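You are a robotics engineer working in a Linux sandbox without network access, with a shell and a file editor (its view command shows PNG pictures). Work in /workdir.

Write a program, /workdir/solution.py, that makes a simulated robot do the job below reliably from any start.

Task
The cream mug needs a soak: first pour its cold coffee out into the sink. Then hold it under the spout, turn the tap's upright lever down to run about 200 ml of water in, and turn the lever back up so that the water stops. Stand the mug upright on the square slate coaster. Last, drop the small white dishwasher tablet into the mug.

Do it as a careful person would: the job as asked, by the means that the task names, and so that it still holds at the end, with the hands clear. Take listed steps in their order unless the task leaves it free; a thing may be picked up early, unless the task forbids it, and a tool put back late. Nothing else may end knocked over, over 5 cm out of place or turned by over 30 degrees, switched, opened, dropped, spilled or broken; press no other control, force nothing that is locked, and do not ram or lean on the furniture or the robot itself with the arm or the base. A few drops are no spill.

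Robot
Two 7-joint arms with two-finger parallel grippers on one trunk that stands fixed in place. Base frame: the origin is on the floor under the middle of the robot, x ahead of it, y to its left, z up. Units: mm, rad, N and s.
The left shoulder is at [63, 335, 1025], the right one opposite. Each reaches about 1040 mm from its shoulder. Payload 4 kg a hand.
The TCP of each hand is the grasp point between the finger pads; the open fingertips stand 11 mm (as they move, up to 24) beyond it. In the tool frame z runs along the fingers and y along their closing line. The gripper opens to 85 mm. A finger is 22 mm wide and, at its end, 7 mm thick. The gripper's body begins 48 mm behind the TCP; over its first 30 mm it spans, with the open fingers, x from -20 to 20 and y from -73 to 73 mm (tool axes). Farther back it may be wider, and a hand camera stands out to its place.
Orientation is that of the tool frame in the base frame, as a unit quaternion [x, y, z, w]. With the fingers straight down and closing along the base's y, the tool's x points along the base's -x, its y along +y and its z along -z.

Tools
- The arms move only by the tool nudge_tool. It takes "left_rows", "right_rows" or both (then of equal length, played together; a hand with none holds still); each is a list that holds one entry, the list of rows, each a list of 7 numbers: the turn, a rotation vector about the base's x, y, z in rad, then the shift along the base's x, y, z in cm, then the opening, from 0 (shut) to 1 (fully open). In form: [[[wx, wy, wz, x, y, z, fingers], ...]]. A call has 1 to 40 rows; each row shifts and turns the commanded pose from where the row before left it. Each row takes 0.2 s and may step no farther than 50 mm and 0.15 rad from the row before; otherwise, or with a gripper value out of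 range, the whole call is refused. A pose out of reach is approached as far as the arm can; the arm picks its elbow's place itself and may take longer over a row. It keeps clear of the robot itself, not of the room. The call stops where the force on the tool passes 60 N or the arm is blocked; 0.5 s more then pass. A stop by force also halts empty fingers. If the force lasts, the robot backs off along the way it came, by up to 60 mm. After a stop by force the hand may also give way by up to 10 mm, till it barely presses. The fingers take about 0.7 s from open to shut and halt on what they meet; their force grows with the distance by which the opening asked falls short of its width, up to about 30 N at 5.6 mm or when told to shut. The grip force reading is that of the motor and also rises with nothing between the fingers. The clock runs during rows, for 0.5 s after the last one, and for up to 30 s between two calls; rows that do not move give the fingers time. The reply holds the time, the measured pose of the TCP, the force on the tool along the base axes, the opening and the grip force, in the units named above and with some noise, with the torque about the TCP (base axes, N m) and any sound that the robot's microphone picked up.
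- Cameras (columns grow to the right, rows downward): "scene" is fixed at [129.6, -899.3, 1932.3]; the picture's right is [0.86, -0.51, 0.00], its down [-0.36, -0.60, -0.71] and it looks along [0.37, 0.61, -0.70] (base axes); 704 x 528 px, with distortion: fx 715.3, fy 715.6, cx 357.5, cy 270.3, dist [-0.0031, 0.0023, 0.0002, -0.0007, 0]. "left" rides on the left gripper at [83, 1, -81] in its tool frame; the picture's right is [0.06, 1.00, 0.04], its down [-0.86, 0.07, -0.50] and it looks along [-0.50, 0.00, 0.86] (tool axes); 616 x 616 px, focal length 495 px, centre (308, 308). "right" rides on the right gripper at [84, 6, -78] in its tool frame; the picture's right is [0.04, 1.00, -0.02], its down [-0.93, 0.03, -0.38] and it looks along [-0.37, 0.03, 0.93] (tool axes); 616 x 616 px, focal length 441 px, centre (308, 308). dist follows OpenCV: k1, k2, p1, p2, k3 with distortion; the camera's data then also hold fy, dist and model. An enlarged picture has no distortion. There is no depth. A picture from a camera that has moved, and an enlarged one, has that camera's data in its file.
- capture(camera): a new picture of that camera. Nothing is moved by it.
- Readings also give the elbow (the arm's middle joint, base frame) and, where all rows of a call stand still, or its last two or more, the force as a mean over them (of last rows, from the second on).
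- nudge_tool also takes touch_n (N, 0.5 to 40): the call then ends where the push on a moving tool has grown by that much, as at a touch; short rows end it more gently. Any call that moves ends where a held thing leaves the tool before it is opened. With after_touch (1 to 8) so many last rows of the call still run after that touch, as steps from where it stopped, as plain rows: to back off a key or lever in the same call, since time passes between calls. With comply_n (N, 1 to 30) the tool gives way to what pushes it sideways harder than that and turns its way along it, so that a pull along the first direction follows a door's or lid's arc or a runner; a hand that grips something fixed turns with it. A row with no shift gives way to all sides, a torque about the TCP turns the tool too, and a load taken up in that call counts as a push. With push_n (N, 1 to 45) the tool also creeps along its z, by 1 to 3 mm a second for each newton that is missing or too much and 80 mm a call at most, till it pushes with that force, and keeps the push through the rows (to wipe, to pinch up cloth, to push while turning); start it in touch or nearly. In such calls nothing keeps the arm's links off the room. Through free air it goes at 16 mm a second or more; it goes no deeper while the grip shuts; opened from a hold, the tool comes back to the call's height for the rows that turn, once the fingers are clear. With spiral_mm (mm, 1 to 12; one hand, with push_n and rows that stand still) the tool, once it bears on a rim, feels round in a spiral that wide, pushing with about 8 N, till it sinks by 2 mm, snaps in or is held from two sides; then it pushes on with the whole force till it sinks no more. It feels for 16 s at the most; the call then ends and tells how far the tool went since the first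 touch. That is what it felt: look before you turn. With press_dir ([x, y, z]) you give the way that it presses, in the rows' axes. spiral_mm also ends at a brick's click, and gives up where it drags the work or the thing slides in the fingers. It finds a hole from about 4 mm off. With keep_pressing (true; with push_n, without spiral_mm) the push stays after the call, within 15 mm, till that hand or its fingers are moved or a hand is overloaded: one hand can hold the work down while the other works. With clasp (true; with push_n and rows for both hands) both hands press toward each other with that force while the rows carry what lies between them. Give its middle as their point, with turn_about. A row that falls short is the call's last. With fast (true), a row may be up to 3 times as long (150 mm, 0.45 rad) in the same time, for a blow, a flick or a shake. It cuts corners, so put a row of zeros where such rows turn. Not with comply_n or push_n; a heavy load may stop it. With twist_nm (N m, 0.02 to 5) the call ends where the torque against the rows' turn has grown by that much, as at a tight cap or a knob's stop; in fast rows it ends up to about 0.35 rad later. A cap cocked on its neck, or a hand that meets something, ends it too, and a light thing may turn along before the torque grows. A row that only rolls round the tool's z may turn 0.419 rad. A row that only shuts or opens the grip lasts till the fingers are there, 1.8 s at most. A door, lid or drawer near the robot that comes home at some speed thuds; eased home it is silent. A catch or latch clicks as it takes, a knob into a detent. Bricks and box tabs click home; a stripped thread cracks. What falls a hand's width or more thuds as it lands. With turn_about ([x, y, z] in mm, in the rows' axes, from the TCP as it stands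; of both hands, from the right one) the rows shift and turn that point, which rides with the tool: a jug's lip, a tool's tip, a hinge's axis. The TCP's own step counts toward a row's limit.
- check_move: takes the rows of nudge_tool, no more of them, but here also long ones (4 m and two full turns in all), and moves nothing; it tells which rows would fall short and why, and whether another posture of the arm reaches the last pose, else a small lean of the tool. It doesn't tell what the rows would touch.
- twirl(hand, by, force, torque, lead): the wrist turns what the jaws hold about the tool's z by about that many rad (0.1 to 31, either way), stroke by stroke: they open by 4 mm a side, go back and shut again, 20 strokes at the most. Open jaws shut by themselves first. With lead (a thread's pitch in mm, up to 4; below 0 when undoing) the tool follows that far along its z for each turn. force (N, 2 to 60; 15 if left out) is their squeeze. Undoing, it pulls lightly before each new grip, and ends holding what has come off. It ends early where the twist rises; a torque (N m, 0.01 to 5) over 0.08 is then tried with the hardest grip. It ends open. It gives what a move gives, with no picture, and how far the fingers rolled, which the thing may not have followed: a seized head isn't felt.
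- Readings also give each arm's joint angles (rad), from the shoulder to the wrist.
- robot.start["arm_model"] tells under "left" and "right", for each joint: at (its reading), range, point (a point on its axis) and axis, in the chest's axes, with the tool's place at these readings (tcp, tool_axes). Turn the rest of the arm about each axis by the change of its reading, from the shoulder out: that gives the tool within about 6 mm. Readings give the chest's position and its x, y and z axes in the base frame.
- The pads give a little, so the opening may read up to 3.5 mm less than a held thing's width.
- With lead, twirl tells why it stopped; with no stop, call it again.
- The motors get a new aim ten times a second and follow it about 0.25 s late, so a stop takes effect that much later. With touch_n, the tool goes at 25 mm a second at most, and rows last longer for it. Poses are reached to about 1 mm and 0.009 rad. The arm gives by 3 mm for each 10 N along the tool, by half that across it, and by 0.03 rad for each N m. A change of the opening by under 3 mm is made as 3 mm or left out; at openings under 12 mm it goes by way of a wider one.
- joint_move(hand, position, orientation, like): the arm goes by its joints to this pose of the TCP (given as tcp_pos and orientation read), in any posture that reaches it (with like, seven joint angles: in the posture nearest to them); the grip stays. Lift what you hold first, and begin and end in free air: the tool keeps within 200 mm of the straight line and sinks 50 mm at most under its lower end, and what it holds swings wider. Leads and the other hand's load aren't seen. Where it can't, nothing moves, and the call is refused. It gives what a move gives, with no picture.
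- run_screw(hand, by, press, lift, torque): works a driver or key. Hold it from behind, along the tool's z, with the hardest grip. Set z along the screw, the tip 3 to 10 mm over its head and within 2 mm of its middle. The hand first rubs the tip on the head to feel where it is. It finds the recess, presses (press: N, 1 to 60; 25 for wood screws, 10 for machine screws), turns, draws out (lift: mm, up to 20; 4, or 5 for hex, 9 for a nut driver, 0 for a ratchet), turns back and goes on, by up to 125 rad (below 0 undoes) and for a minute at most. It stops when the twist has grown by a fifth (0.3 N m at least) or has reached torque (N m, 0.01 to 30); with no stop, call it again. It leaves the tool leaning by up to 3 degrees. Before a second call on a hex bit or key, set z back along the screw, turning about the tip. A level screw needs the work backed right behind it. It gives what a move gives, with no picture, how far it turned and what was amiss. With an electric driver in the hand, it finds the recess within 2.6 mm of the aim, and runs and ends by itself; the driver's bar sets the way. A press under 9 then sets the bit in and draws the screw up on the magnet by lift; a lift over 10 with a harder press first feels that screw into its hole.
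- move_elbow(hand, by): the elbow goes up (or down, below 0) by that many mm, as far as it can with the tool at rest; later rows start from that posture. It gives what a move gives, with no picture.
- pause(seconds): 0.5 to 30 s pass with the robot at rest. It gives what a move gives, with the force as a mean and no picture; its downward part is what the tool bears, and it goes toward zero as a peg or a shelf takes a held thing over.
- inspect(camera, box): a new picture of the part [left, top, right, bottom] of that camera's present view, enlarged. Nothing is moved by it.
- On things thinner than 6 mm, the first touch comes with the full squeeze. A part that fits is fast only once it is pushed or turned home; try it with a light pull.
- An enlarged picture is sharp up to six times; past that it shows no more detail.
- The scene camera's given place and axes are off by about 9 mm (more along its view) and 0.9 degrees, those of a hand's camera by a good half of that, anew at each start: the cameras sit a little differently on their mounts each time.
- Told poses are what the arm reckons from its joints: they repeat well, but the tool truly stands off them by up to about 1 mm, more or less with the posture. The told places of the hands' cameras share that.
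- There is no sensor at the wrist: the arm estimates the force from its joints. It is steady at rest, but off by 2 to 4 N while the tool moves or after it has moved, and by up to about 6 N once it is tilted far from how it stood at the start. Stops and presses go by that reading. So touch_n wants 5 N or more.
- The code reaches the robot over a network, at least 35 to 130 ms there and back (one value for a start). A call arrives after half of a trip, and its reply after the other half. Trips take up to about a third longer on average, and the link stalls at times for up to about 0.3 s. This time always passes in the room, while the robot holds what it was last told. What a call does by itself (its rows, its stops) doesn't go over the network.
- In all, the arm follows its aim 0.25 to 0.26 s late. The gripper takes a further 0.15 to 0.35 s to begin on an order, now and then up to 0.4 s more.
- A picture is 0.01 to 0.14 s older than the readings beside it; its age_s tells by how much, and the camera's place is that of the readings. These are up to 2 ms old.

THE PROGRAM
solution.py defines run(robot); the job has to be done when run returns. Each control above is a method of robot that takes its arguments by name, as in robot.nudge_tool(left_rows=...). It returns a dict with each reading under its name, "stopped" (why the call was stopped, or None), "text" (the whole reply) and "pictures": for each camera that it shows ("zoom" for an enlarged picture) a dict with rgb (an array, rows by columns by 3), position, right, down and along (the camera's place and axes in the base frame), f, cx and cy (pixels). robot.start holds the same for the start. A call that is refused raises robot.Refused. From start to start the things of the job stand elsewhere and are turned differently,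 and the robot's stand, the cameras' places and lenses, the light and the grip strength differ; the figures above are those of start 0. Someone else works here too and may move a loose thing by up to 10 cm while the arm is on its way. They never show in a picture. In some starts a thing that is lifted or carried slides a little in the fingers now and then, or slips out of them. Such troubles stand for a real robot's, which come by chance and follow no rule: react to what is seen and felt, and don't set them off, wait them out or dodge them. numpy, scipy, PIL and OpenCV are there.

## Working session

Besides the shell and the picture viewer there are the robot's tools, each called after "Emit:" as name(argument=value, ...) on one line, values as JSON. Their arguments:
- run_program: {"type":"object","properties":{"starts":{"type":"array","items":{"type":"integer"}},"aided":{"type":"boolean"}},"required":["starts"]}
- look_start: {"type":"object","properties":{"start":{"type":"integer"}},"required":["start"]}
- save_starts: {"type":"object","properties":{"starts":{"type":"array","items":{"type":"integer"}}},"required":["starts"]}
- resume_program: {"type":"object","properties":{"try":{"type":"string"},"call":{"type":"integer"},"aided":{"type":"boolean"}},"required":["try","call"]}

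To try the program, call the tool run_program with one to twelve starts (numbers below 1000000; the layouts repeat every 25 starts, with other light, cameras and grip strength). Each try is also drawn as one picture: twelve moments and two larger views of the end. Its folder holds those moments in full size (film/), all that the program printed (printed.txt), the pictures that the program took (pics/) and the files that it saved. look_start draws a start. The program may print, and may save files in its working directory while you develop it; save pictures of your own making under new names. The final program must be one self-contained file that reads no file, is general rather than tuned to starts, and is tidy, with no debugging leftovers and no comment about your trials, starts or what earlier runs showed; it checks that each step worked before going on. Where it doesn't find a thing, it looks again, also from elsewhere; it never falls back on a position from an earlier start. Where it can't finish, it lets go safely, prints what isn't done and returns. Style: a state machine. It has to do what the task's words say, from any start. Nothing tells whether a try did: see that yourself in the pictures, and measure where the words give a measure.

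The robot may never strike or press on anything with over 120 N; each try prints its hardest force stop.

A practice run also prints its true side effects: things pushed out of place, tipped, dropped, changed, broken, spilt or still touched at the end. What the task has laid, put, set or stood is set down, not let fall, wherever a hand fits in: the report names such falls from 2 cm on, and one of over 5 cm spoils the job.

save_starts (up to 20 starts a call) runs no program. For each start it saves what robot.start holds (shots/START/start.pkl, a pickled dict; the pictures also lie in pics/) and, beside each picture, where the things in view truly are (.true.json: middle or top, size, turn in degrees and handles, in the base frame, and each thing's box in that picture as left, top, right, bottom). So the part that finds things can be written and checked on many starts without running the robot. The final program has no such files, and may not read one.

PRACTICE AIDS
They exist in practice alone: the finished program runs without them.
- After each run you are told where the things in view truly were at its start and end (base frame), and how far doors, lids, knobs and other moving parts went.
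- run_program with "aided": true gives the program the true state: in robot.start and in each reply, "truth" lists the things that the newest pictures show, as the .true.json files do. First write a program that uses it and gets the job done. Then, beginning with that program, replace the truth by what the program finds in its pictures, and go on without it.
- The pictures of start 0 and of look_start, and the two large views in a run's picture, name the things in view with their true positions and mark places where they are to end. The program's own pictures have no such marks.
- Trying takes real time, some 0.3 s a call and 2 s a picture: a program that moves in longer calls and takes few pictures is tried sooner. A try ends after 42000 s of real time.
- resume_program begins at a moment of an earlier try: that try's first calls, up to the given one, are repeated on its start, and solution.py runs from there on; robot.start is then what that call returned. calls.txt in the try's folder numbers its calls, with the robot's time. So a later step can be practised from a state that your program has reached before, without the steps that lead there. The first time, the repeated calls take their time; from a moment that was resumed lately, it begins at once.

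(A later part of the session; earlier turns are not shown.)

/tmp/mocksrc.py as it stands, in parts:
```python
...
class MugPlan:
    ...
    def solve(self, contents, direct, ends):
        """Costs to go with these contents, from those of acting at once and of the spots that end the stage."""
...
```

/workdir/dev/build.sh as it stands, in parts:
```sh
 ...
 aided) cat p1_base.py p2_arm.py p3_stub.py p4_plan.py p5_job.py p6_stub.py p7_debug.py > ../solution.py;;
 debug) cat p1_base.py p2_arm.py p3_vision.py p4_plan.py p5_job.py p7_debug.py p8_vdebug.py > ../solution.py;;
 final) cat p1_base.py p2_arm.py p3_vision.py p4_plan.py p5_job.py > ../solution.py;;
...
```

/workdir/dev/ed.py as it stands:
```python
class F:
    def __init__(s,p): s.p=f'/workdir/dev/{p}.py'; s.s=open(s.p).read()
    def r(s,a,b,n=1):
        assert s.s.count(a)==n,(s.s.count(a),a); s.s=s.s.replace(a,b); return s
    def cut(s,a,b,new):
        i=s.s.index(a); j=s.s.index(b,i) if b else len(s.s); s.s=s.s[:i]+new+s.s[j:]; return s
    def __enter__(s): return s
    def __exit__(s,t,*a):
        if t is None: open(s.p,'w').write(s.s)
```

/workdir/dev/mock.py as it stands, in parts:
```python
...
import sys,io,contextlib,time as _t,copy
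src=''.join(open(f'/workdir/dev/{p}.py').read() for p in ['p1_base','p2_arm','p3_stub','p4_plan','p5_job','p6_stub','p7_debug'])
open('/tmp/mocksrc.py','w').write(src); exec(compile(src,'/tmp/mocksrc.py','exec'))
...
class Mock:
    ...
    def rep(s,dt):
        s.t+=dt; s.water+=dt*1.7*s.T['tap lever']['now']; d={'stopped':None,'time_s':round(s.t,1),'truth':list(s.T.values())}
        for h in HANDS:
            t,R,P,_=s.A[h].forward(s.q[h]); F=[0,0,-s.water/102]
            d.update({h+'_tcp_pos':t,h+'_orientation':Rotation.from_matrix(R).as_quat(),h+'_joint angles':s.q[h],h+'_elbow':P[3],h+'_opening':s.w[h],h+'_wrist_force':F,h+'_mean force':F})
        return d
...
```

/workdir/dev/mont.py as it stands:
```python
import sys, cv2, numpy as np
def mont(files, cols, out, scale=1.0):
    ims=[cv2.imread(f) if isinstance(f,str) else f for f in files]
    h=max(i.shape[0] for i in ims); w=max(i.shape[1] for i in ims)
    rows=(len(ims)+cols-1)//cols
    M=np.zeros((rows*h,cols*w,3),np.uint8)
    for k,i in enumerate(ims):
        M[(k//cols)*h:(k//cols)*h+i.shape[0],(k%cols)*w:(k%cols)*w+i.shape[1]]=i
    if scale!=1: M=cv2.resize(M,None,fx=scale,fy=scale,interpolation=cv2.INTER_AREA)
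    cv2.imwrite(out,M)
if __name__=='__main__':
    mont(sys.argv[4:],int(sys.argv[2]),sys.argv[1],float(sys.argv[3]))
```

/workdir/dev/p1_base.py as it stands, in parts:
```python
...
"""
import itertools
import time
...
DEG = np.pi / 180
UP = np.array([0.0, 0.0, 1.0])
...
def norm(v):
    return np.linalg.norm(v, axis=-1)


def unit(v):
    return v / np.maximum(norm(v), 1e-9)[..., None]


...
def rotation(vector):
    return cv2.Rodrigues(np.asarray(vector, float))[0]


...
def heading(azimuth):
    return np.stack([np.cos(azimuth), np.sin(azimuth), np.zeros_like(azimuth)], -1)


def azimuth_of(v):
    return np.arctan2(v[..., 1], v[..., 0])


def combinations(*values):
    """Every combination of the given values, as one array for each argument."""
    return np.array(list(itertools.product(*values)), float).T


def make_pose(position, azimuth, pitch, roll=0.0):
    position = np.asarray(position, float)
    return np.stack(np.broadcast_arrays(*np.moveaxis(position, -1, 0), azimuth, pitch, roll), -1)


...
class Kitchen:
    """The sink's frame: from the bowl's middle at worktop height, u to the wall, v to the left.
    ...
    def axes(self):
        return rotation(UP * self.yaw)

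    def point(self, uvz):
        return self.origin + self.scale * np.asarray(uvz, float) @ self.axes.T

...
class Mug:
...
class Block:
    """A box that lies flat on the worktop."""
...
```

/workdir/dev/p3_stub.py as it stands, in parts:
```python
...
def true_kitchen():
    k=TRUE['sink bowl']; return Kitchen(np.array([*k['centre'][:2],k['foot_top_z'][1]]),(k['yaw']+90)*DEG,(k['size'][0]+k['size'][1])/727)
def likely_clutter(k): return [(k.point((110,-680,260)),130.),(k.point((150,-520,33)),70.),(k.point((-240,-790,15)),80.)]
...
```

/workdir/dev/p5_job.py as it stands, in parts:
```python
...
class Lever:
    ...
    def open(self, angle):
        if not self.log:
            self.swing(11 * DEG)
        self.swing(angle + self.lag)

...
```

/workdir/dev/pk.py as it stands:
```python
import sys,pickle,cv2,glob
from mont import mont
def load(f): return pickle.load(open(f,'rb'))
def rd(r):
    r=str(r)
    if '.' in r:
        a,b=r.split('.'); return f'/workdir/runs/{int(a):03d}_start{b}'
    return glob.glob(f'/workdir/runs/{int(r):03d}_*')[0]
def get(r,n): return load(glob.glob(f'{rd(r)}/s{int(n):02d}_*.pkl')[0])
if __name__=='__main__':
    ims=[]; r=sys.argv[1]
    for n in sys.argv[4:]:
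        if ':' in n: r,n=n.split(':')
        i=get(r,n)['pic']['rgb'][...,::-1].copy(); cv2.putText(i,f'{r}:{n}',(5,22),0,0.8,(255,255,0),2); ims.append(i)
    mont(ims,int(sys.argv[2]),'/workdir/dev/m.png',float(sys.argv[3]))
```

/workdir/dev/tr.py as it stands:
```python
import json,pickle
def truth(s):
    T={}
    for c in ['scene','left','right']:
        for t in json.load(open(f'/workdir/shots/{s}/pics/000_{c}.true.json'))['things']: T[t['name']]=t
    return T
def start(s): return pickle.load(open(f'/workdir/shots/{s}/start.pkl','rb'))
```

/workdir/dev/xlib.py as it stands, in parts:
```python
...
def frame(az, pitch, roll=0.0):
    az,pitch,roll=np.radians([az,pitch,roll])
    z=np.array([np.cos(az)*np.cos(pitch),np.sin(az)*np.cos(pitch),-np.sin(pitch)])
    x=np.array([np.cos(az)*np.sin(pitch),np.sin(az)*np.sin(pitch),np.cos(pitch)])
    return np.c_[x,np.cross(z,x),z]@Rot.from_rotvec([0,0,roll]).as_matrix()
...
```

View /workdir/dev/m.png

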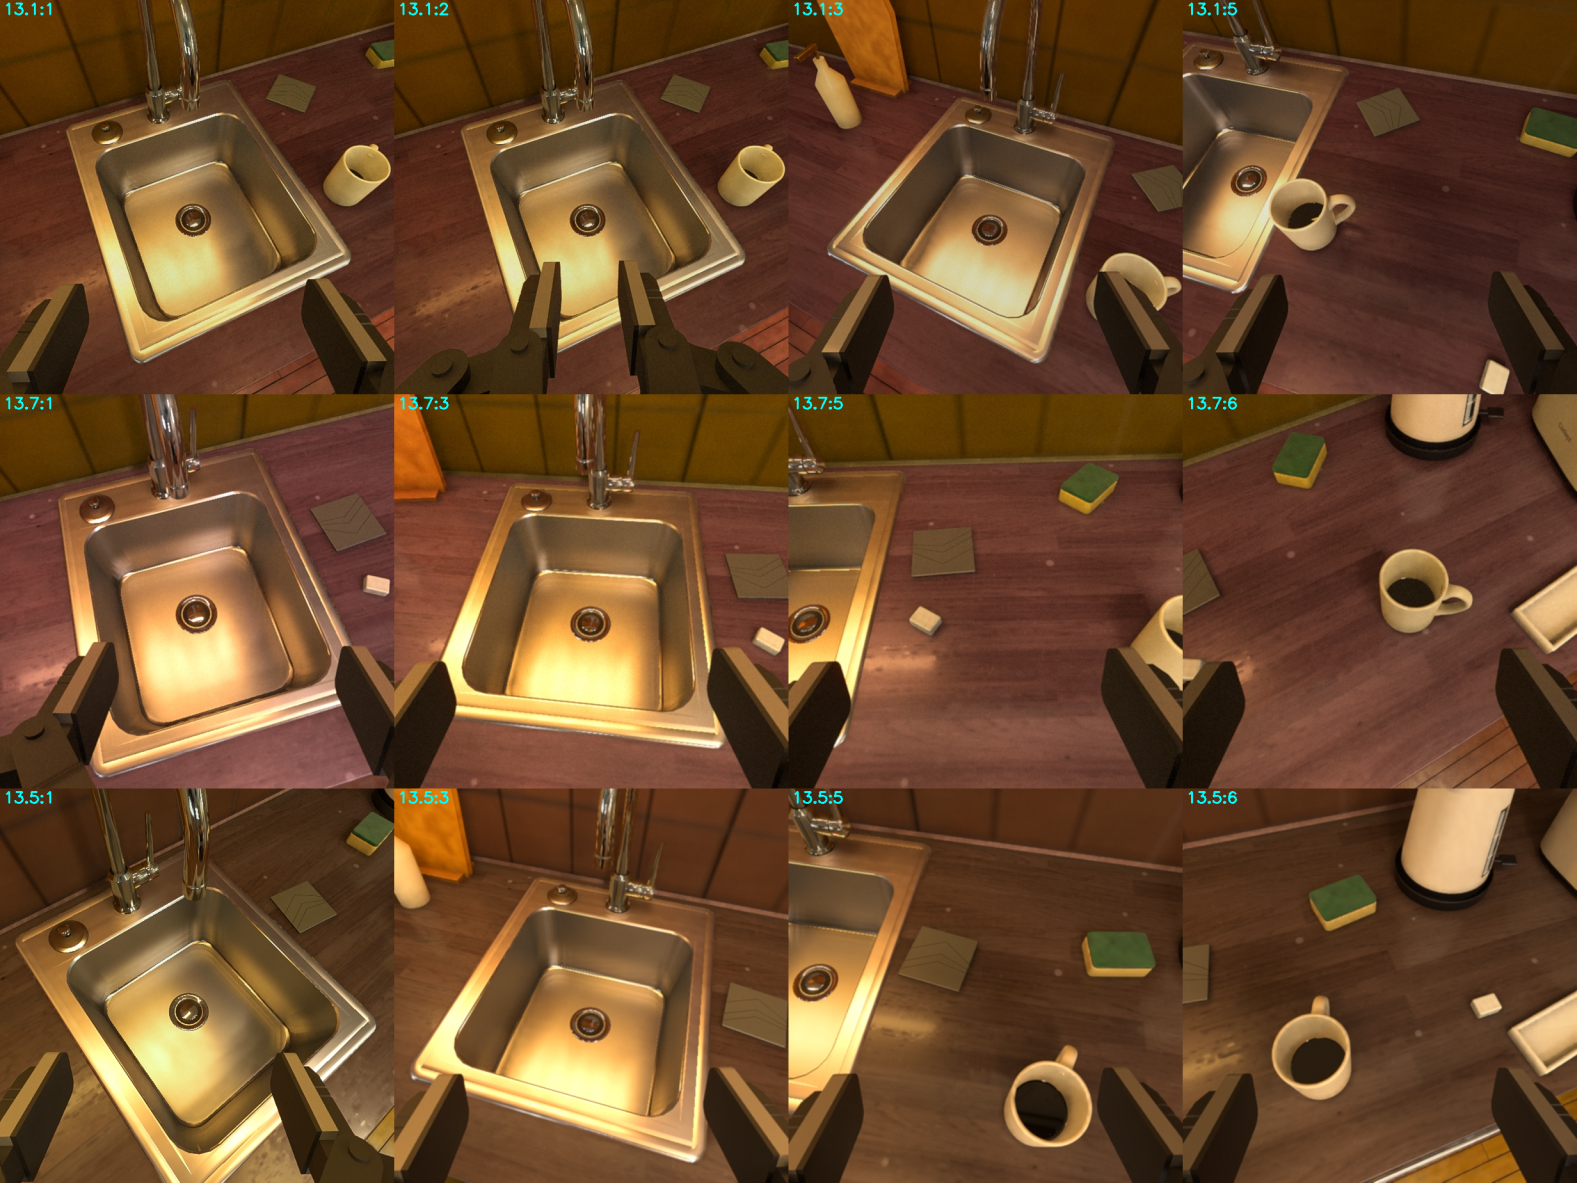

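```bash
cd /workdir/dev; cat > p3_vision.py <<'E'
# -------------------------------------------------------------------------------------- vision
# Things are found by their outlines. An outline is an array (..., n, 2, 3) of short strokes in
# the base frame; a stroke that is hidden from the camera is NaN.

class Picture:
    """A picture without distortion, its camera, and its edges."""
    DIRECTIONS = 12

    def __init__(self, data):
        self.position = np.array(data["position"], float)
        self.axes = np.column_stack([data["right"], data["down"], data["along"]])
        self.focal, self.centre = np.array([data["f"], data.get("fy", data["f"])]), np.array([data["cx"], data["cy"]])
        self.rgb = np.ascontiguousarray(data["rgb"])
        if data.get("dist") is not None:
            lens = np.vstack([np.column_stack([np.diag(self.focal), self.centre]), UP])
            self.rgb = cv2.undistort(self.rgb, lens, np.array(data["dist"], float))
        self.size = np.array(self.rgb.shape[1::-1])
        self.free = np.pad(np.ones(self.size[::-1] - 8, np.uint8), 4)
        # Log brightness and two colour contrasts, so that an edge counts alike in light and shade.
        mix = np.array([[0.35, 1.6, 0.45], [0.5, -1.6, 0.45], [0.15, 0, -0.9]], np.float32)
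        self.tones = cv2.GaussianBlur(np.log(self.rgb.astype(np.float32) + 20) @ mix, (0, 0), 0.8)
        self.tones[..., 1:] = cv2.GaussianBlur(self.tones[..., 1:], (0, 0), 0.9)
        self.slopes = [cv2.Sobel(self.tones, -1, *order, scale=1 / 8) for order in ((1, 0), (0, 1))]
        self.grain = max(float(np.percentile(np.hypot(*map(norm, self.slopes))[::3, ::3], 40)), 0.004)
        self.edge_maps = {}

    def project(self, points):
        local = (points - self.position) @ self.axes
        return local[..., :2] / np.maximum(local[..., 2:], 1) * self.focal + self.centre - 0.5

    def cast(self, pixels, height):
        """Where the rays through these pixels meet a level."""
        slants = (pixels + 0.5 - self.centre) / self.focal
        rays = slants @ self.axes[:, :2].T + self.axes[:, 2]
        return self.position + rays * (height - self.position[2]) / np.minimum(rays[..., 2:], -1e-3)

    def index(self, pixels):
        whole = np.clip(np.nan_to_num(pixels) + 0.5, 0, self.size - 1).astype(np.int32)
        return whole[..., 1], whole[..., 0]

    def sees(self, points):
        return self.free[self.index(self.project(points))] > 0

    def cover(self, points):
        """A mask of all that these points enclose."""
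        corners = cv2.convexHull(np.clip(self.project(points), -4000, 4000).reshape(-1, 2).astype(np.int32))
        return cv2.fillConvexPoly(np.zeros_like(self.free), corners, 1) > 0

    def without(self, points):
        """The same picture, less what lies behind the body that these points enclose."""
        rest = copy.copy(self)
        rest.free = np.where(self.cover(points), 0, self.free).astype(np.uint8)
        return rest

    @staticmethod
    def sample(image, pixels):
        places = np.nan_to_num(pixels).astype(np.float32).reshape(len(pixels), -1, 2)
        values = cv2.remap(image, places, None, cv2.INTER_LINEAR, borderMode=cv2.BORDER_REPLICATE)
        return values.reshape(pixels.shape[:-1] + (3,))

    def tone(self, points):
        """The median tone at these points; NaN if none is in view."""
        points = points[self.sees(points)]
        return np.median(self.tones[self.index(self.project(points))], 0) if len(points) else np.full(3, np.nan)

    def strokes(self, outline):
        """Each stroke's middle and normal in the picture, and whether it is in view."""
        ends = self.project(outline)
        middles, along = ends.mean(-2), np.nan_to_num(unit(ends[..., 1, :] - ends[..., 0, :]))
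        return middles, along[..., ::-1] * (1, -1), self.free[self.index(middles)] > 0

    def match(self, outlines, slack):
        """For each stroke, from 0 to 1, how plainly an edge of its direction lies within so many pixels."""
        if slack not in self.edge_maps:
            maps = []
            for angle in np.arange(self.DIRECTIONS) * np.pi / self.DIRECTIONS:
                c, s = float(np.cos(angle)), float(np.sin(angle))
                y, x = np.mgrid[-4:5, -4:5]
                streak = np.exp(-(x * c + y * s) ** 2 / 0.6 - (y * c - x * s) ** 2 / 14)
                across, along = (norm(cv2.filter2D(a * self.slopes[0] + b * self.slopes[1], -1, streak / streak.sum()))
                                 for a, b in ((c, s), (-s, c)))
                edge = np.maximum(across - 1.5 * along - 0.5 * self.grain, 0)
                edge = cv2.dilate(edge / (edge + 2 * self.grain), np.ones((2 * slack - 1,) * 2))
                maps.append(cv2.GaussianBlur(edge, (0, 0), slack / 2))
            self.edge_maps[slack] = np.array(maps)
        middles, normals, seen = self.strokes(outlines)
        direction = np.rint(azimuth_of(normals) * self.DIRECTIONS / np.pi).astype(int) % self.DIRECTIONS
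        return np.where(seen, self.edge_maps[slack][(direction, *self.index(middles))], np.nan)

    def nearest_edges(self, outline, reach):
        """For each stroke: the edge that it most likely belongs to, its normal, and the trust in it."""
        middles, normals, seen = self.strokes(outline)
        offsets = np.arange(-reach - 1, reach + 1.1, 0.25)
        along = np.arange(-2, 3)[:, None] * (normals[:, ::-1] * (1, -1))[:, None, None]
        places = middles[:, None, None] + offsets[:, None, None] * normals[:, None, None] + along
        edge = norm(sum(self.sample(slope, places).mean(2) * normals[:, i, None, None]
                        for i, slope in enumerate(self.slopes)))
        edge = ndimage.gaussian_filter1d(edge, 2, axis=1)
        peaks = (edge == ndimage.maximum_filter1d(edge, 5, axis=1)) & (np.abs(offsets) <= reach)
        trust = peaks * edge ** 2 / (edge ** 2 + (2 * self.grain) ** 2)
        pick = np.argmax(trust * edge ** 0.3 * np.exp(-(offsets / reach) ** 2), 1)
        return middles + offsets[pick, None] * normals, normals, seen * trust[np.arange(len(pick)), pick]


def plainness(matches, least=0.5):
    """The mean of the strokes' matches; it is less where under the given share of them is in view."""
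    return np.nansum(matches, -1) / np.maximum(np.isfinite(matches).sum(-1), least * matches.shape[-1])


def fit(pictures, outline, guess, spread, reaches=(6, 4, 2.5, 2)):
    """The values that lay outline(values, picture) on the edges; the spread tells how far each may stray."""
    guess, spread = np.array(guess, float), np.array(spread, float)
    change = np.zeros(len(guess))
    for reach in reaches:
        found = [picture.nearest_edges(outline(guess + spread * change, picture), reach) for picture in pictures]
        edges, normals, trust = map(np.concatenate, zip(*found))

        def misses(step):
            middles = [picture.strokes(outline(guess + spread * (change + step), picture))[0] for picture in pictures]
            return ((np.concatenate(middles) - edges) * normals).sum(1)

        miss = misses(0)
        slopes = np.column_stack([(misses(step) - miss) / 0.01 for step in 0.01 * np.eye(len(guess))])
        usable = np.isfinite(slopes).all(1)
        miss, slopes, trust, step = miss[usable], slopes[usable], trust[usable], 0 * change
        for tolerance in np.geomspace(reach, 0.3 * reach, 6):
            weighted = slopes.T * trust / (1 + ((miss + slopes @ step) / tolerance) ** 2) ** 2
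            step = -np.linalg.solve(weighted @ slopes + 2 * np.eye(len(guess)), weighted @ miss + 2 * change)
        change += step
    return guess + spread * change


def path_strokes(corners, parts=1):
    """Strokes along a line through the corners (..., k, 3), so many to each side."""
    start, side = corners[..., :-1, None, None, :], np.diff(corners, axis=-2)[..., None, None, :]
    shares = (np.arange(parts)[:, None] + (0.25, 0.75)) / parts
    return (start + side * shares[..., None]).reshape(corners.shape[:-2] + (-1, 2, 3))


def ring_strokes(count):
    """Strokes round the unit circle about the z axis."""
    return heading(2 * np.pi / count * (np.arange(count)[:, None] + (-0.1, 0.1)))


def hide(outline, hidden):
    return np.where(hidden[..., None, None], np.nan, outline)


# The hands' own cameras

@dataclass
class Mount:
    """A hand camera's place and axes in the tool frame."""
    position: np.ndarray
    axes: np.ndarray


def fingertip(opening):
    """How far the fingertips stand beyond the TCP."""
    return np.sqrt(57.2 ** 2 - (opening / 2 - 5.2) ** 2) - 32.4


def pad_outline(opening):
    """The edges of the two finger pads, in the tool frame."""
    pad = np.array([(-11, 0, -30), (-11, 0, 0), (11, 0, 0), (11, 0, -37), (11, 7.3, -37), (11, 7.3, 0), (11, 0, 0)])
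    strokes = np.concatenate([path_strokes(pad[:4], 10), path_strokes(pad[3:], 3)]) + (0, opening / 2, fingertip(opening))
    return np.concatenate([strokes, strokes * (1, -1, 1)])


E
sed -i 's/^import itertools$/import copy\nimport itertools/' p1_base.py
cat > vl.py <<'E'
"""offline vision lab"""
import glob,pickle,os,sys
src=''.join(open(f'/workdir/dev/{p}.py').read() for p in ['p1_base','p2_arm','p3_vision','p4_plan'])
open('/tmp/vsrc.py','w').write(src); exec(compile(src,'/tmp/vsrc.py','exec'))
from pk import load,rd,get
from mont import mont
from tr import truth,start
np.set_printoptions(precision=1,suppress=True,linewidth=200)
RUNS=['9.0']+[f'13.{s}' for s in (1,3,4,5,7,8,9,12,13,20)]
def tool(st,h): return np.array(st[h+'_tcp_pos'],float),Rotation.from_quat(st[h+'_orientation']).as_matrix()
def tk(T):
    k=T['sink bowl']; return Kitchen(np.array([*k['centre'][:2],k['foot_top_z'][1]],float),(k['yaw']+90)*DEG,(k['size'][0]+k['size'][1])/727)
def tmug(T):
    m=T['mug']; a=m['yaw']*DEG; c=np.array(m['centre'])-heading(a)*(m['size'][0]-m['size'][1])/2
    return Mug(np.array([c[0],c[1],m['centre'][2]-m['size'][2]/2]),a,m['size'][2]/95)
def tblock(T,n):
    m=T.get(n); return m and Block(np.array([*m['centre'][:2],m['centre'][2]+m['size'][2]/2]),m['yaw']*DEG,np.array(m['size']))
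def files(pat,runs=None):
    return [f for r in (runs or RUNS) for f in sorted(glob.glob(f'{rd(r)}/s[0-9]*{pat}.pkl'))]
def tag(f): return f.split('/')[-2].replace('_start','.').lstrip('0')+':'+f.split('/')[-1][1:3]
def draw(p,outs,label='',box=None,z=1):
    im=p.rgb[...,::-1].copy(); im[p.free==0]=(im[p.free==0]*0.8+[50,0,0]).astype(np.uint8); o=np.zeros(2)
    if box is not None:
        c,h=box; o=np.round(np.array(c)-h); im=cv2.warpAffine(im,np.float32([[1,0,-o[0]],[0,1,-o[1]]]),(2*int(h),2*int(h)))
        if z>20: z=z/im.shape[0]
    im=cv2.resize(im,None,fx=z,fy=z,interpolation=cv2.INTER_CUBIC)
    for out,col in zip(outs,[(0,255,0),(255,0,255),(255,255,0),(0,0,255)]):
        for a,b in (p.project(out)-o+0.5)*z-0.5:
            if np.isfinite([a,b]).all() and np.abs([a,b]).max()<1e4: cv2.line(im,tuple((a*16).astype(int)),tuple((b*16).astype(int)),col,1,cv2.LINE_AA,4)
    cv2.putText(im,label,(4,16),0,0.55,(255,255,0),1,cv2.LINE_AA); return im
E
cat > t1.py <<'E'
from vl import *
ims=[];R=[]
def out(v,p):
    o=pad_outline(p.w); return p.t+((o-[0,0,5])@rotation(v[3:]).T+[0,0,5]+v[:3])@p.R.T
for r in RUNS:
  for n in (1,3):
    ps=[]
    for k in (0,1):
        d=get(r,n+k); p=Picture(d['pic']); h=d['name']; p.t,p.R=tool(d['state'],h); p.w=d['state'][h+'_opening']; ps.append(p)
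    g=combinations(np.arange(-9,10,1.5),np.arange(-9,10,1.),np.arange(-9,10,1.5)).T
    sc=sum(plainness(p.match(p.t+(pad_outline(p.w)+g[:,None,None])@p.R.T,3)) for p in ps); g0=g[np.argmax(sc-0.001*(g**2).sum(1))]
    v=fit(ps,out,[*g0,0,0,0],[3,3,3,.005,.005,.005])
    vs=[fit([p],out,v,[3,3,3,.0001,.0001,.0001],(3,2))[:3]-v[:3] for p in ps]
    print(r,h,[p.w for p in ps],v[:3],v[3:]/DEG,[round(plainness(p.match(out(v,p),1)),2) for p in ps],vs[1]-vs[0]); R.append(v)
    if r in('13.1','13.7') : ims+=[draw(p,[out(v,p)],r,((308,520),308))[100:400] for p in ps]
print(np.mean(R,0)[:3],np.std(R,0)[:3],np.mean(R,0)[3:]/DEG,np.std(R,0)[3:]/DEG)
mont(ims,2,'m.png')
E
time python3 t1.py
```

```text
9.0 left [85.2, 24.8] [ 1.1 -3.4 -2.7] [ 0.1  0.1 -0. ] [np.float64(0.63), np.float64(0.57)] [ 0.3 -0.  -0.8]
9.0 right [85.2, 25.6] [-2.3 -3.8 -6.1] [-0.1  0.  -0. ] [np.float64(0.49), np.float64(0.62)] [ 0.9  0.7 -1. ]
13.1 left [85.3, 24.8] [2.8 2.1 2.5] [-0.2  0.   0.2] [np.float64(0.62), np.float64(0.55)] [ 0.4  0.1 -0.8]
13.1 right [85.3, 25.1] [ 1.6 -2.3  1.9] [-0.   0.  -0.1] [np.float64(0.69), np.float64(0.58)] [ 1.1 -0.3 -1.5]
13.3 left [85.1, 25.0] [-0.8  3.8 -4.7] [ 0.2 -0.  -0.1] [np.float64(0.55), np.float64(0.61)] [-0.2 -0.1  0.5]
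13.3 right [85.1, 25.0] [6.7 1.7 6.9] [ 0.2  0.1 -0.1] [np.float64(0.66), np.float64(0.62)] [-0.1  0.1 -0.1]
13.4 left [85.2, 25.2] [-2.  -4.1 -4. ] [ 0.2  0.1 -0.3] [np.float64(0.47), np.float64(0.49)] [-0.3 -0.4  0.3]
13.4 right [85.2, 25.2] [ 7.5 -0.6 -4.4] [-0.   0.   0.2] [np.float64(0.64), np.float64(0.55)] [ 0.9  0.3 -1.4]
13.5 left [85.1, 25.1] [-2.9  2.1 -1.2] [-0.5  0.1  0.3] [np.float64(0.65), np.float64(0.63)] [ 0.6  0.3 -0.9]
13.5 right [85.1, 25.1] [1.6 1.1 0.2] [ 0.1 -0.  -0.4] [np.float64(0.57), np.float64(0.63)] [ 1.3 -0.4 -1.5]
13.7 left [85.1, 24.7] [-2.7 -2.1  9.6] [-0.1  0.1  0.2] [np.float64(0.44), np.float64(0.53)] [0.6 0.1 0. ]
13.7 right [85.1, 25.1] [ 9.2 -4.9 -9.6] [ 0.2  0.  -0.3] [np.float64(0.63), np.float64(0.61)] [ 1.4  0.  -1.7]
13.8 left [85.2, 24.8] [ 1.4 -1.8 -4.5] [ 0.2  0.  -0.2] [np.float64(0.51), np.float64(0.55)] [ 0.2 -0.3 -1.1]
13.8 right [85.2, 25.2] [ 4.2  0.9 -8.5] [-0.2  0.   0. ] [np.float64(0.46), np.float64(0.58)] [ 0.3  0.1 -1.1]
13.9 left [85.3, 25.2] [ 1.8 -2.5 -9.1] [ 0.1  0.  -0.1] [np.float64(0.56), np.float64(0.55)] [ 1.3 -0.3 -1.2]
13.9 right [85.3, 25.2] [ 4.5 -3.  -1.3] [-0.  -0.   0.1] [np.float64(0.6), np.float64(0.67)] [ 0.7  0.2 -0.9]
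13.12 left [85.3, 25.1] [ 2.  -3.3  0. ] [ 0.1  0.  -0.2] [np.float64(0.64), np.float64(0.64)] [ 0.7 -0.  -0.9]
13.12 right [85.3, 24.8] [ 5.8 -0.9 -2.1] [-0.2 -0.   0.3] [np.float64(0.44), np.float64(0.53)] [ 0.5  0.5 -1.5]
13.13 left [85.3, 25.2] [ 6.7 -6.2  0.3] [-0.1 -0.1  0.3] [np.float64(0.63), np.float64(0.59)] [ 0.7  0.3 -1. ]
13.13 right [85.3, 25.2] [-4.9  1.9  3.5] [ 0.3 -0.  -0.3] [np.float64(0.52), np.float64(0.48)] [ 0.4 -0.5 -0.5]
13.20 left [85.1, 24.8] [ 0.7  6.6 -5.7] [-0.1 -0.  -0.2] [np.float64(0.56), np.float64(0.68)] [-0.4 -0.4 -0.3]
13.20 right [85.1, 24.8] [ 7.   1.1 -0.8] [ 0.2 -0.  -0. ] [np.float64(0.6), np.float64(0.69)] [ 0.6  0.1 -0.4]
[ 2.2 -0.8 -1.8] [3.8 3.1 4.8] [ 0.  0. -0.] [0.2 0.  0.2]
real	0m28.250s
user	0m28.133s
sys	0m0.270s
```

View /workdir/dev/m.png

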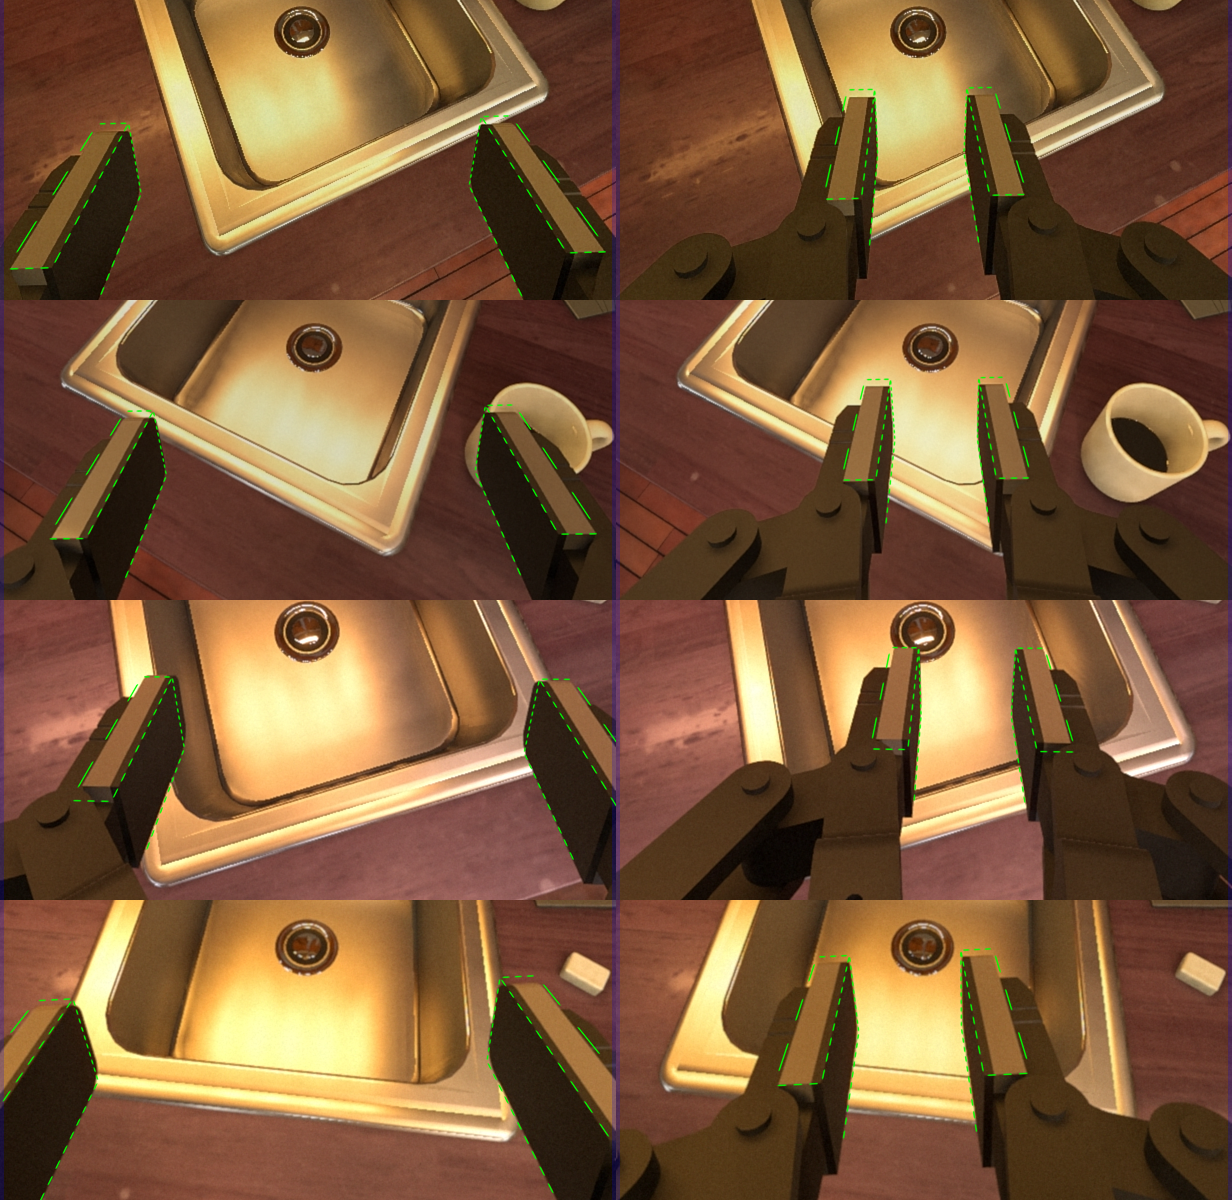

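```bash
cd /workdir/dev; cat > t2.py <<'E'
from vl import *
ims=[]
for r,n,c in (('13.1',3,(110,510)),('13.7',4,(250,450)),('13.7',2,(440,430))):
    p=Picture(get(r,n)['pic']); p.rgb=(255*(p.rgb/255)**0.6).astype(np.uint8); ims.append(draw(p,[],r,(c,105),2.4))
mont(ims,3,'m.png')
E
python3 t2.py
```

```text
(no output)
```

View /workdir/dev/m.png

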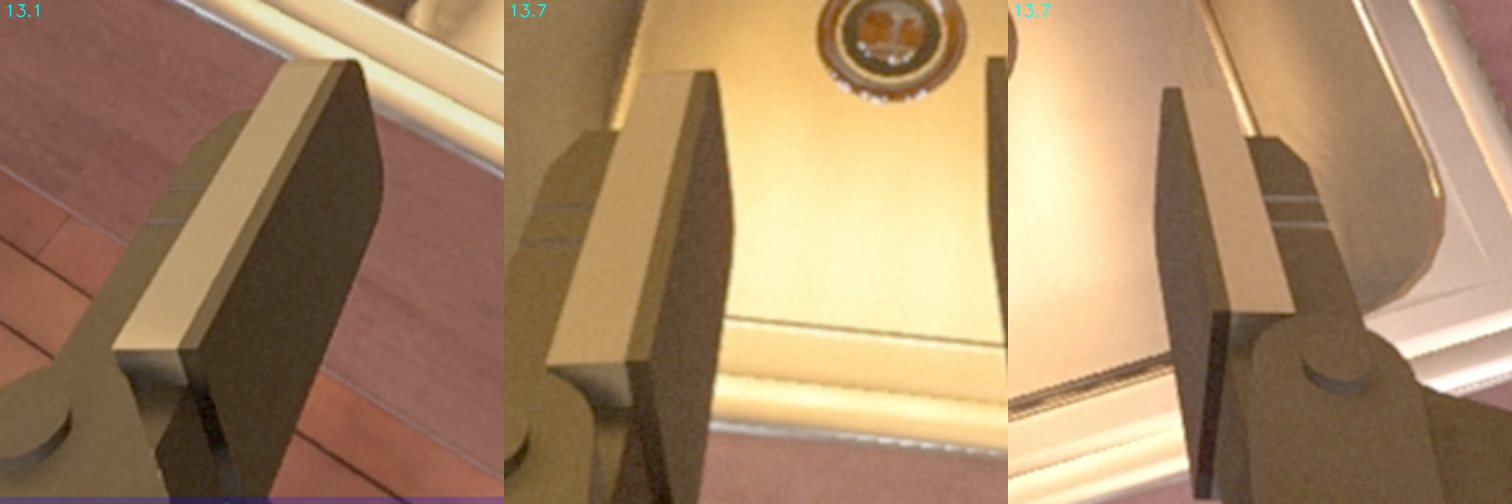

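```bash
cd /workdir/dev; cat > t1.py <<'E'
from vl import *
from scipy.optimize import least_squares
def pad(w,s):
    y0,a,b,L,tz,dz,dy=s
    E=np.array([[(-11,y0,-35),(-11,y0,-4)],[(-7,y0,0),(7,y0,0)],[(11,a,-L+1),(11,a,-4)],[(11,b,-L+1),(11,b,-4)],[(11,a,-L),(11,b,-L)],[(10.3,a,tz),(10.3,b,tz)]])
    o=np.concatenate([path_strokes(e,n) for e,n in zip(E,(10,5,10,10,4,4))])+(0,w/2+dy*(w<50),fingertip(w)+dz*(w<50))
    return np.concatenate([o,o*(1,-1,1)])
s=np.array([0,1.3,7,37.5,-1.6,0,0.])
def out(v,p,sh=None):
    o=pad(p.w,s if sh is None else sh); return p.t+((o-[0,0,5])@rotation(v[3:]).T+[0,0,5]+v[:3])@p.R.T
P=[];V=[]
for r in RUNS:
  for n in (1,3):
    ps=[]
    for k in (0,1):
        d=get(r,n+k); p=Picture(d['pic']); h=d['name']; p.t,p.R=tool(d['state'],h); p.w=d['state'][h+'_opening']; ps.append(p)
    g=combinations(np.arange(-10,11,1.5),np.arange(-9,10,1.),np.arange(-10,11,1.5)).T
    sc=sum(plainness(p.match(p.t+(pad(p.w,s)+g[:,None,None])@p.R.T,3)) for p in ps); g0=g[np.argmax(sc-0.0003*(g**2).sum(1))]
    for p in ps: p.edge_maps={}
    P.append(ps);V.append(np.r_[g0,0,0,0])
for it in range(3):
    V=[fit(ps,out,[*v[:3],0,0,0],[5,5,5,.005,.005,.005]) for ps,v in zip(P,V)]
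    Fd=[[p.nearest_edges(out(v,p),3) for p in ps] for ps,v in zip(P,V)]
    def res(x):
        R=[]
        for i,ps in enumerate(P):
            v=x[7+6*i:13+6*i]
            for p,(e,n,t) in zip(ps,Fd[i]): R.append(((p.strokes(out(v,p,x[:7]))[0]-e)*n).sum(1)*np.sqrt(t))
            R.append(0.5*v/[4,4,4,.005,.005,.005])
        return np.concatenate(R)
    x=least_squares(res,np.r_[s,np.ravel(V)],loss='soft_l1',f_scale=0.7,x_scale='jac',max_nfev=8).x; s=x[:7]; V=x[7:].reshape(-1,6)
    print(s.round(2).tolist(),V.mean(0)[:3],V.std(0)[:3],V.mean(0)[3:]/DEG,V.std(0)[3:]/DEG,np.median(abs(res(x))))
print(V[:,:3].T)
ims=[draw(p,[out(V[i],p)],str(i),((308,520),308))[100:400] for i in (2,10) for p in P[i]]
mont(ims,2,'m.png')
E
time python3 t1.py
```

```text
[0.23, 1.68, 6.83, 37.63, -2.22, -0.26, -0.05] [ 2.  -0.8 -0.6] [3.8 3.1 5.1] [0. 0. 0.] [0.3 0.3 0.6] 0.2761040128887215
[0.17, 1.6, 6.72, 37.55, -2.3, -0.32, -0.0] [ 2.2 -0.8 -0.8] [3.8 3.1 5. ] [0.1 0.1 0. ] [0.4 0.3 0.7] 0.2675759291134435
[0.16, 1.59, 6.71, 37.56, -2.3, -0.33, -0.0] [ 2.2 -0.8 -0.8] [3.8 3.1 5. ] [0.1 0.  0. ] [0.4 0.3 0.7] 0.2657913479559124
[[ 1.1 -2.1  2.7  1.5 -1.   6.7 -1.9  7.4 -3.   1.3 -2.7  9.2  1.2  4.2  1.5  4.9  1.8  6.3  6.7 -5.1  0.9  6.9]
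 [-3.4 -3.7  2.1 -2.3  3.8  1.7 -4.2 -0.6  2.2  1.1 -2.  -4.9 -1.8  0.9 -2.5 -2.9 -3.4 -0.7 -6.   1.8  6.6  1.1]
 [-2.1 -5.   3.1  2.5 -2.5  7.7 -3.1 -3.9 -0.5  1.3 13.  -8.5 -3.5 -7.4 -8.  -0.7  1.  -1.9  1.2  5.1 -5.1  0.1]]
real	0m45.978s
user	0m49.440s
sys	0m0.960s
```

View /workdir/dev/m.png

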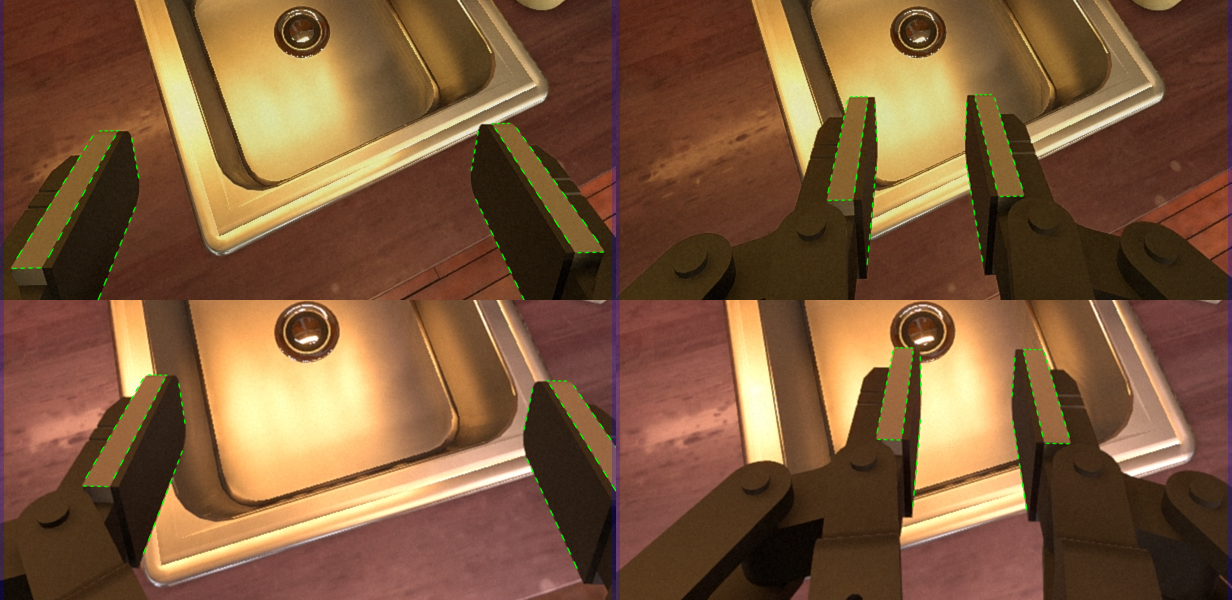

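```bash
cd /workdir/dev; python3 - <<'E'
from ed import F
with F('p3_vision') as f:
    f.cut('def fingertip(opening)',None,'''def fingertip(opening):
    """How far the fingertips stand beyond the TCP."""
    return np.sqrt(57.2 ** 2 - (opening / 2 - 5.6) ** 2) - 32.7


def pad_outline(opening):
    """The edges of the two finger pads, in the tool frame."""
    edges = (((-11, 0.2, -35), (-11, 0.2, -4), 10), ((-7, 0.2, 0), (7, 0.2, 0), 5),
             ((11, 1.6, -36), (11, 1.6, -4), 10), ((11, 6.7, -36), (11, 6.7, -4), 10),
             ((11, 1.6, -37.5), (11, 6.7, -37.5), 4), ((10.3, 1.6, -2.3), (10.3, 6.7, -2.3), 4))
    pad = np.concatenate([path_strokes(np.array([a, b]), parts) for a, b, parts in edges])
    pad += (0, opening / 2, fingertip(opening))
    return np.concatenate([pad, pad * (1, -1, 1)])


def finger_bodies(opening):
    """Sets of points in the tool frame that enclose the parts of the fingers."""
    half, tip = opening / 2, fingertip(opening)
    pad = [(x, half + y, tip + z) for x in (-12, 12) for y in (-0.8, 8) for z in (1, -39)]
    link = [(x, half + y, tip + z) for x in (-8, 8) for y, z in ((2, -7), (14, -7), (24, -50), (-1, -50))]
    knuckle = [(x, *place) for x in (-20, 20) for place in (
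        (half - 1, tip - 42), (half + 10, tip - 38), (half + 30, tip - 50), (72, -90), (4, -90))]
    return [np.array(part) * (1, side, 1) for part in (pad, link, knuckle) for side in (1, -1)]


''')
E
cat >> vl.py <<'E'
def padcal(r):
    fn=f'/tmp/cal_{r}.pkl'
    if os.path.exists(fn): return load(fn)
    C={}
    def out(v,p): return p.t+(pad_outline(p.w)@rotation(v[3:]).T+v[:3])@p.R.T
    for n in (1,3):
        ps=[]
        for k in (0,1):
            d=get(r,n+k); p=Picture(d['pic']); h=d['name']; p.t,p.R=tool(d['state'],h); p.w=d['state'][h+'_opening']; ps.append(p)
        g=combinations(np.arange(-10,11,1.5),np.arange(-9,10,1.),np.arange(-12,13,1.5)).T
        sc=sum(plainness(p.match(p.t+(pad_outline(p.w)+g[:,None,None])@p.R.T,3)) for p in ps); v=g[np.argmax(sc-0.0003*(g**2).sum(1))]
        for _ in (0,1): v=fit(ps,out,[*v[:3],0,0,0],[5,5,5,.01,.01,.01])
        Q=rotation(v[3:]); C[h]=(((p.position-p.t)@p.R-v[:3])@Q,Q.T@p.R.T@p.axes)
    pickle.dump(C,open(fn,'wb')); return C
def pic(f,cal=None):
    d=load(f); p=Picture(d['pic']); p.d=d; p.T=d.get('truth'); h=p.name=d['name']; p.tag=tag(f)
    if h!='scene':
        t,R=p.t,p.R=tool(d['state'],h); c,A=(cal or padcal)(p.tag.split(':')[0])[h]; p.position=t+R@c; p.axes=R@A; p.w=d['state'][h+'_opening']
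        for b in finger_bodies(p.w): p=p.without(t+b@R.T)
    return p
E
cat > t2.py <<'E'
from vl import *
for n in range(0,25,4):
    T=truth(n); print(T['sink bowl']['size'],T['mug']['size'],T['slate coaster']['size'],T['dishwasher tablet']['size'],round(tk(T).scale,3))
def rr(u0,u1,vh,r,z,n=14):
    o=[]
    for q,(cu,cv) in enumerate(((u1-r,vh-r),(u0+r,vh-r),(u0+r,r-vh),(u1-r,r-vh))):
        o.append(np.array([cu,cv,z])+r*heading(q*np.pi/2+np.linspace(0,np.pi/2,4)))
    return np.concatenate([path_strokes(c) for c in o]+[path_strokes(np.array([o[i][-1],o[(i+1)%4][0]]),n) for i in range(4)])
ims=[]
for r,n in (('13.7',3),('13.5',1)):
    p=pic(files('',[r])[n-1]); k=tk(p.T)
    o=np.concatenate([rr(-222,278,203,15,0),rr(-185,185,168,45,0),rr(-170,170,153,40,-170),ring_strokes(16)*42+(35,0,-170),ring_strokes(12)*33+(222,118,3),path_strokes(np.array([(310,-600,0),(310,500,0.)]),30),path_strokes(np.array([(-318,-600,0),(-318,500,0.)]),30),path_strokes(np.array([Kitchen.LEVER_PIVOT,Kitchen.LEVER_GRIP]),4),ring_strokes(8)*12+Kitchen.OUTLET])
    ims.append(draw(p,[k.point(o)],r,None,1.35))
mont(ims,2,'m.png')
E
python3 t2.py
```

```text
[340.0, 374.0, 310.0] [114.0, 77.0, 93.0] [96.0, 96.0, 6.0] [26.0, 35.0, 16.0] 0.982
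[338.0, 372.0, 309.0] [113.0, 76.0, 93.0] [96.0, 96.0, 6.0] [25.0, 35.0, 16.0] 0.977
[341.0, 375.0, 311.0] [114.0, 77.0, 94.0] [96.0, 96.0, 6.0] [26.0, 35.0, 16.0] 0.985
[354.0, 390.0, 323.0] [118.0, 80.0, 97.0] [100.0, 100.0, 6.0] [27.0, 37.0, 16.0] 1.023
[346.0, 381.0, 316.0] [116.0, 78.0, 95.0] [98.0, 98.0, 6.0] [26.0, 36.0, 16.0] 1.0
[340.0, 374.0, 310.0] [114.0, 77.0, 93.0] [96.0, 96.0, 6.0] [26.0, 35.0, 16.0] 0.982
[353.0, 388.0, 322.0] [118.0, 79.0, 97.0] [100.0, 100.0, 6.0] [26.0, 37.0, 16.0] 1.019
```

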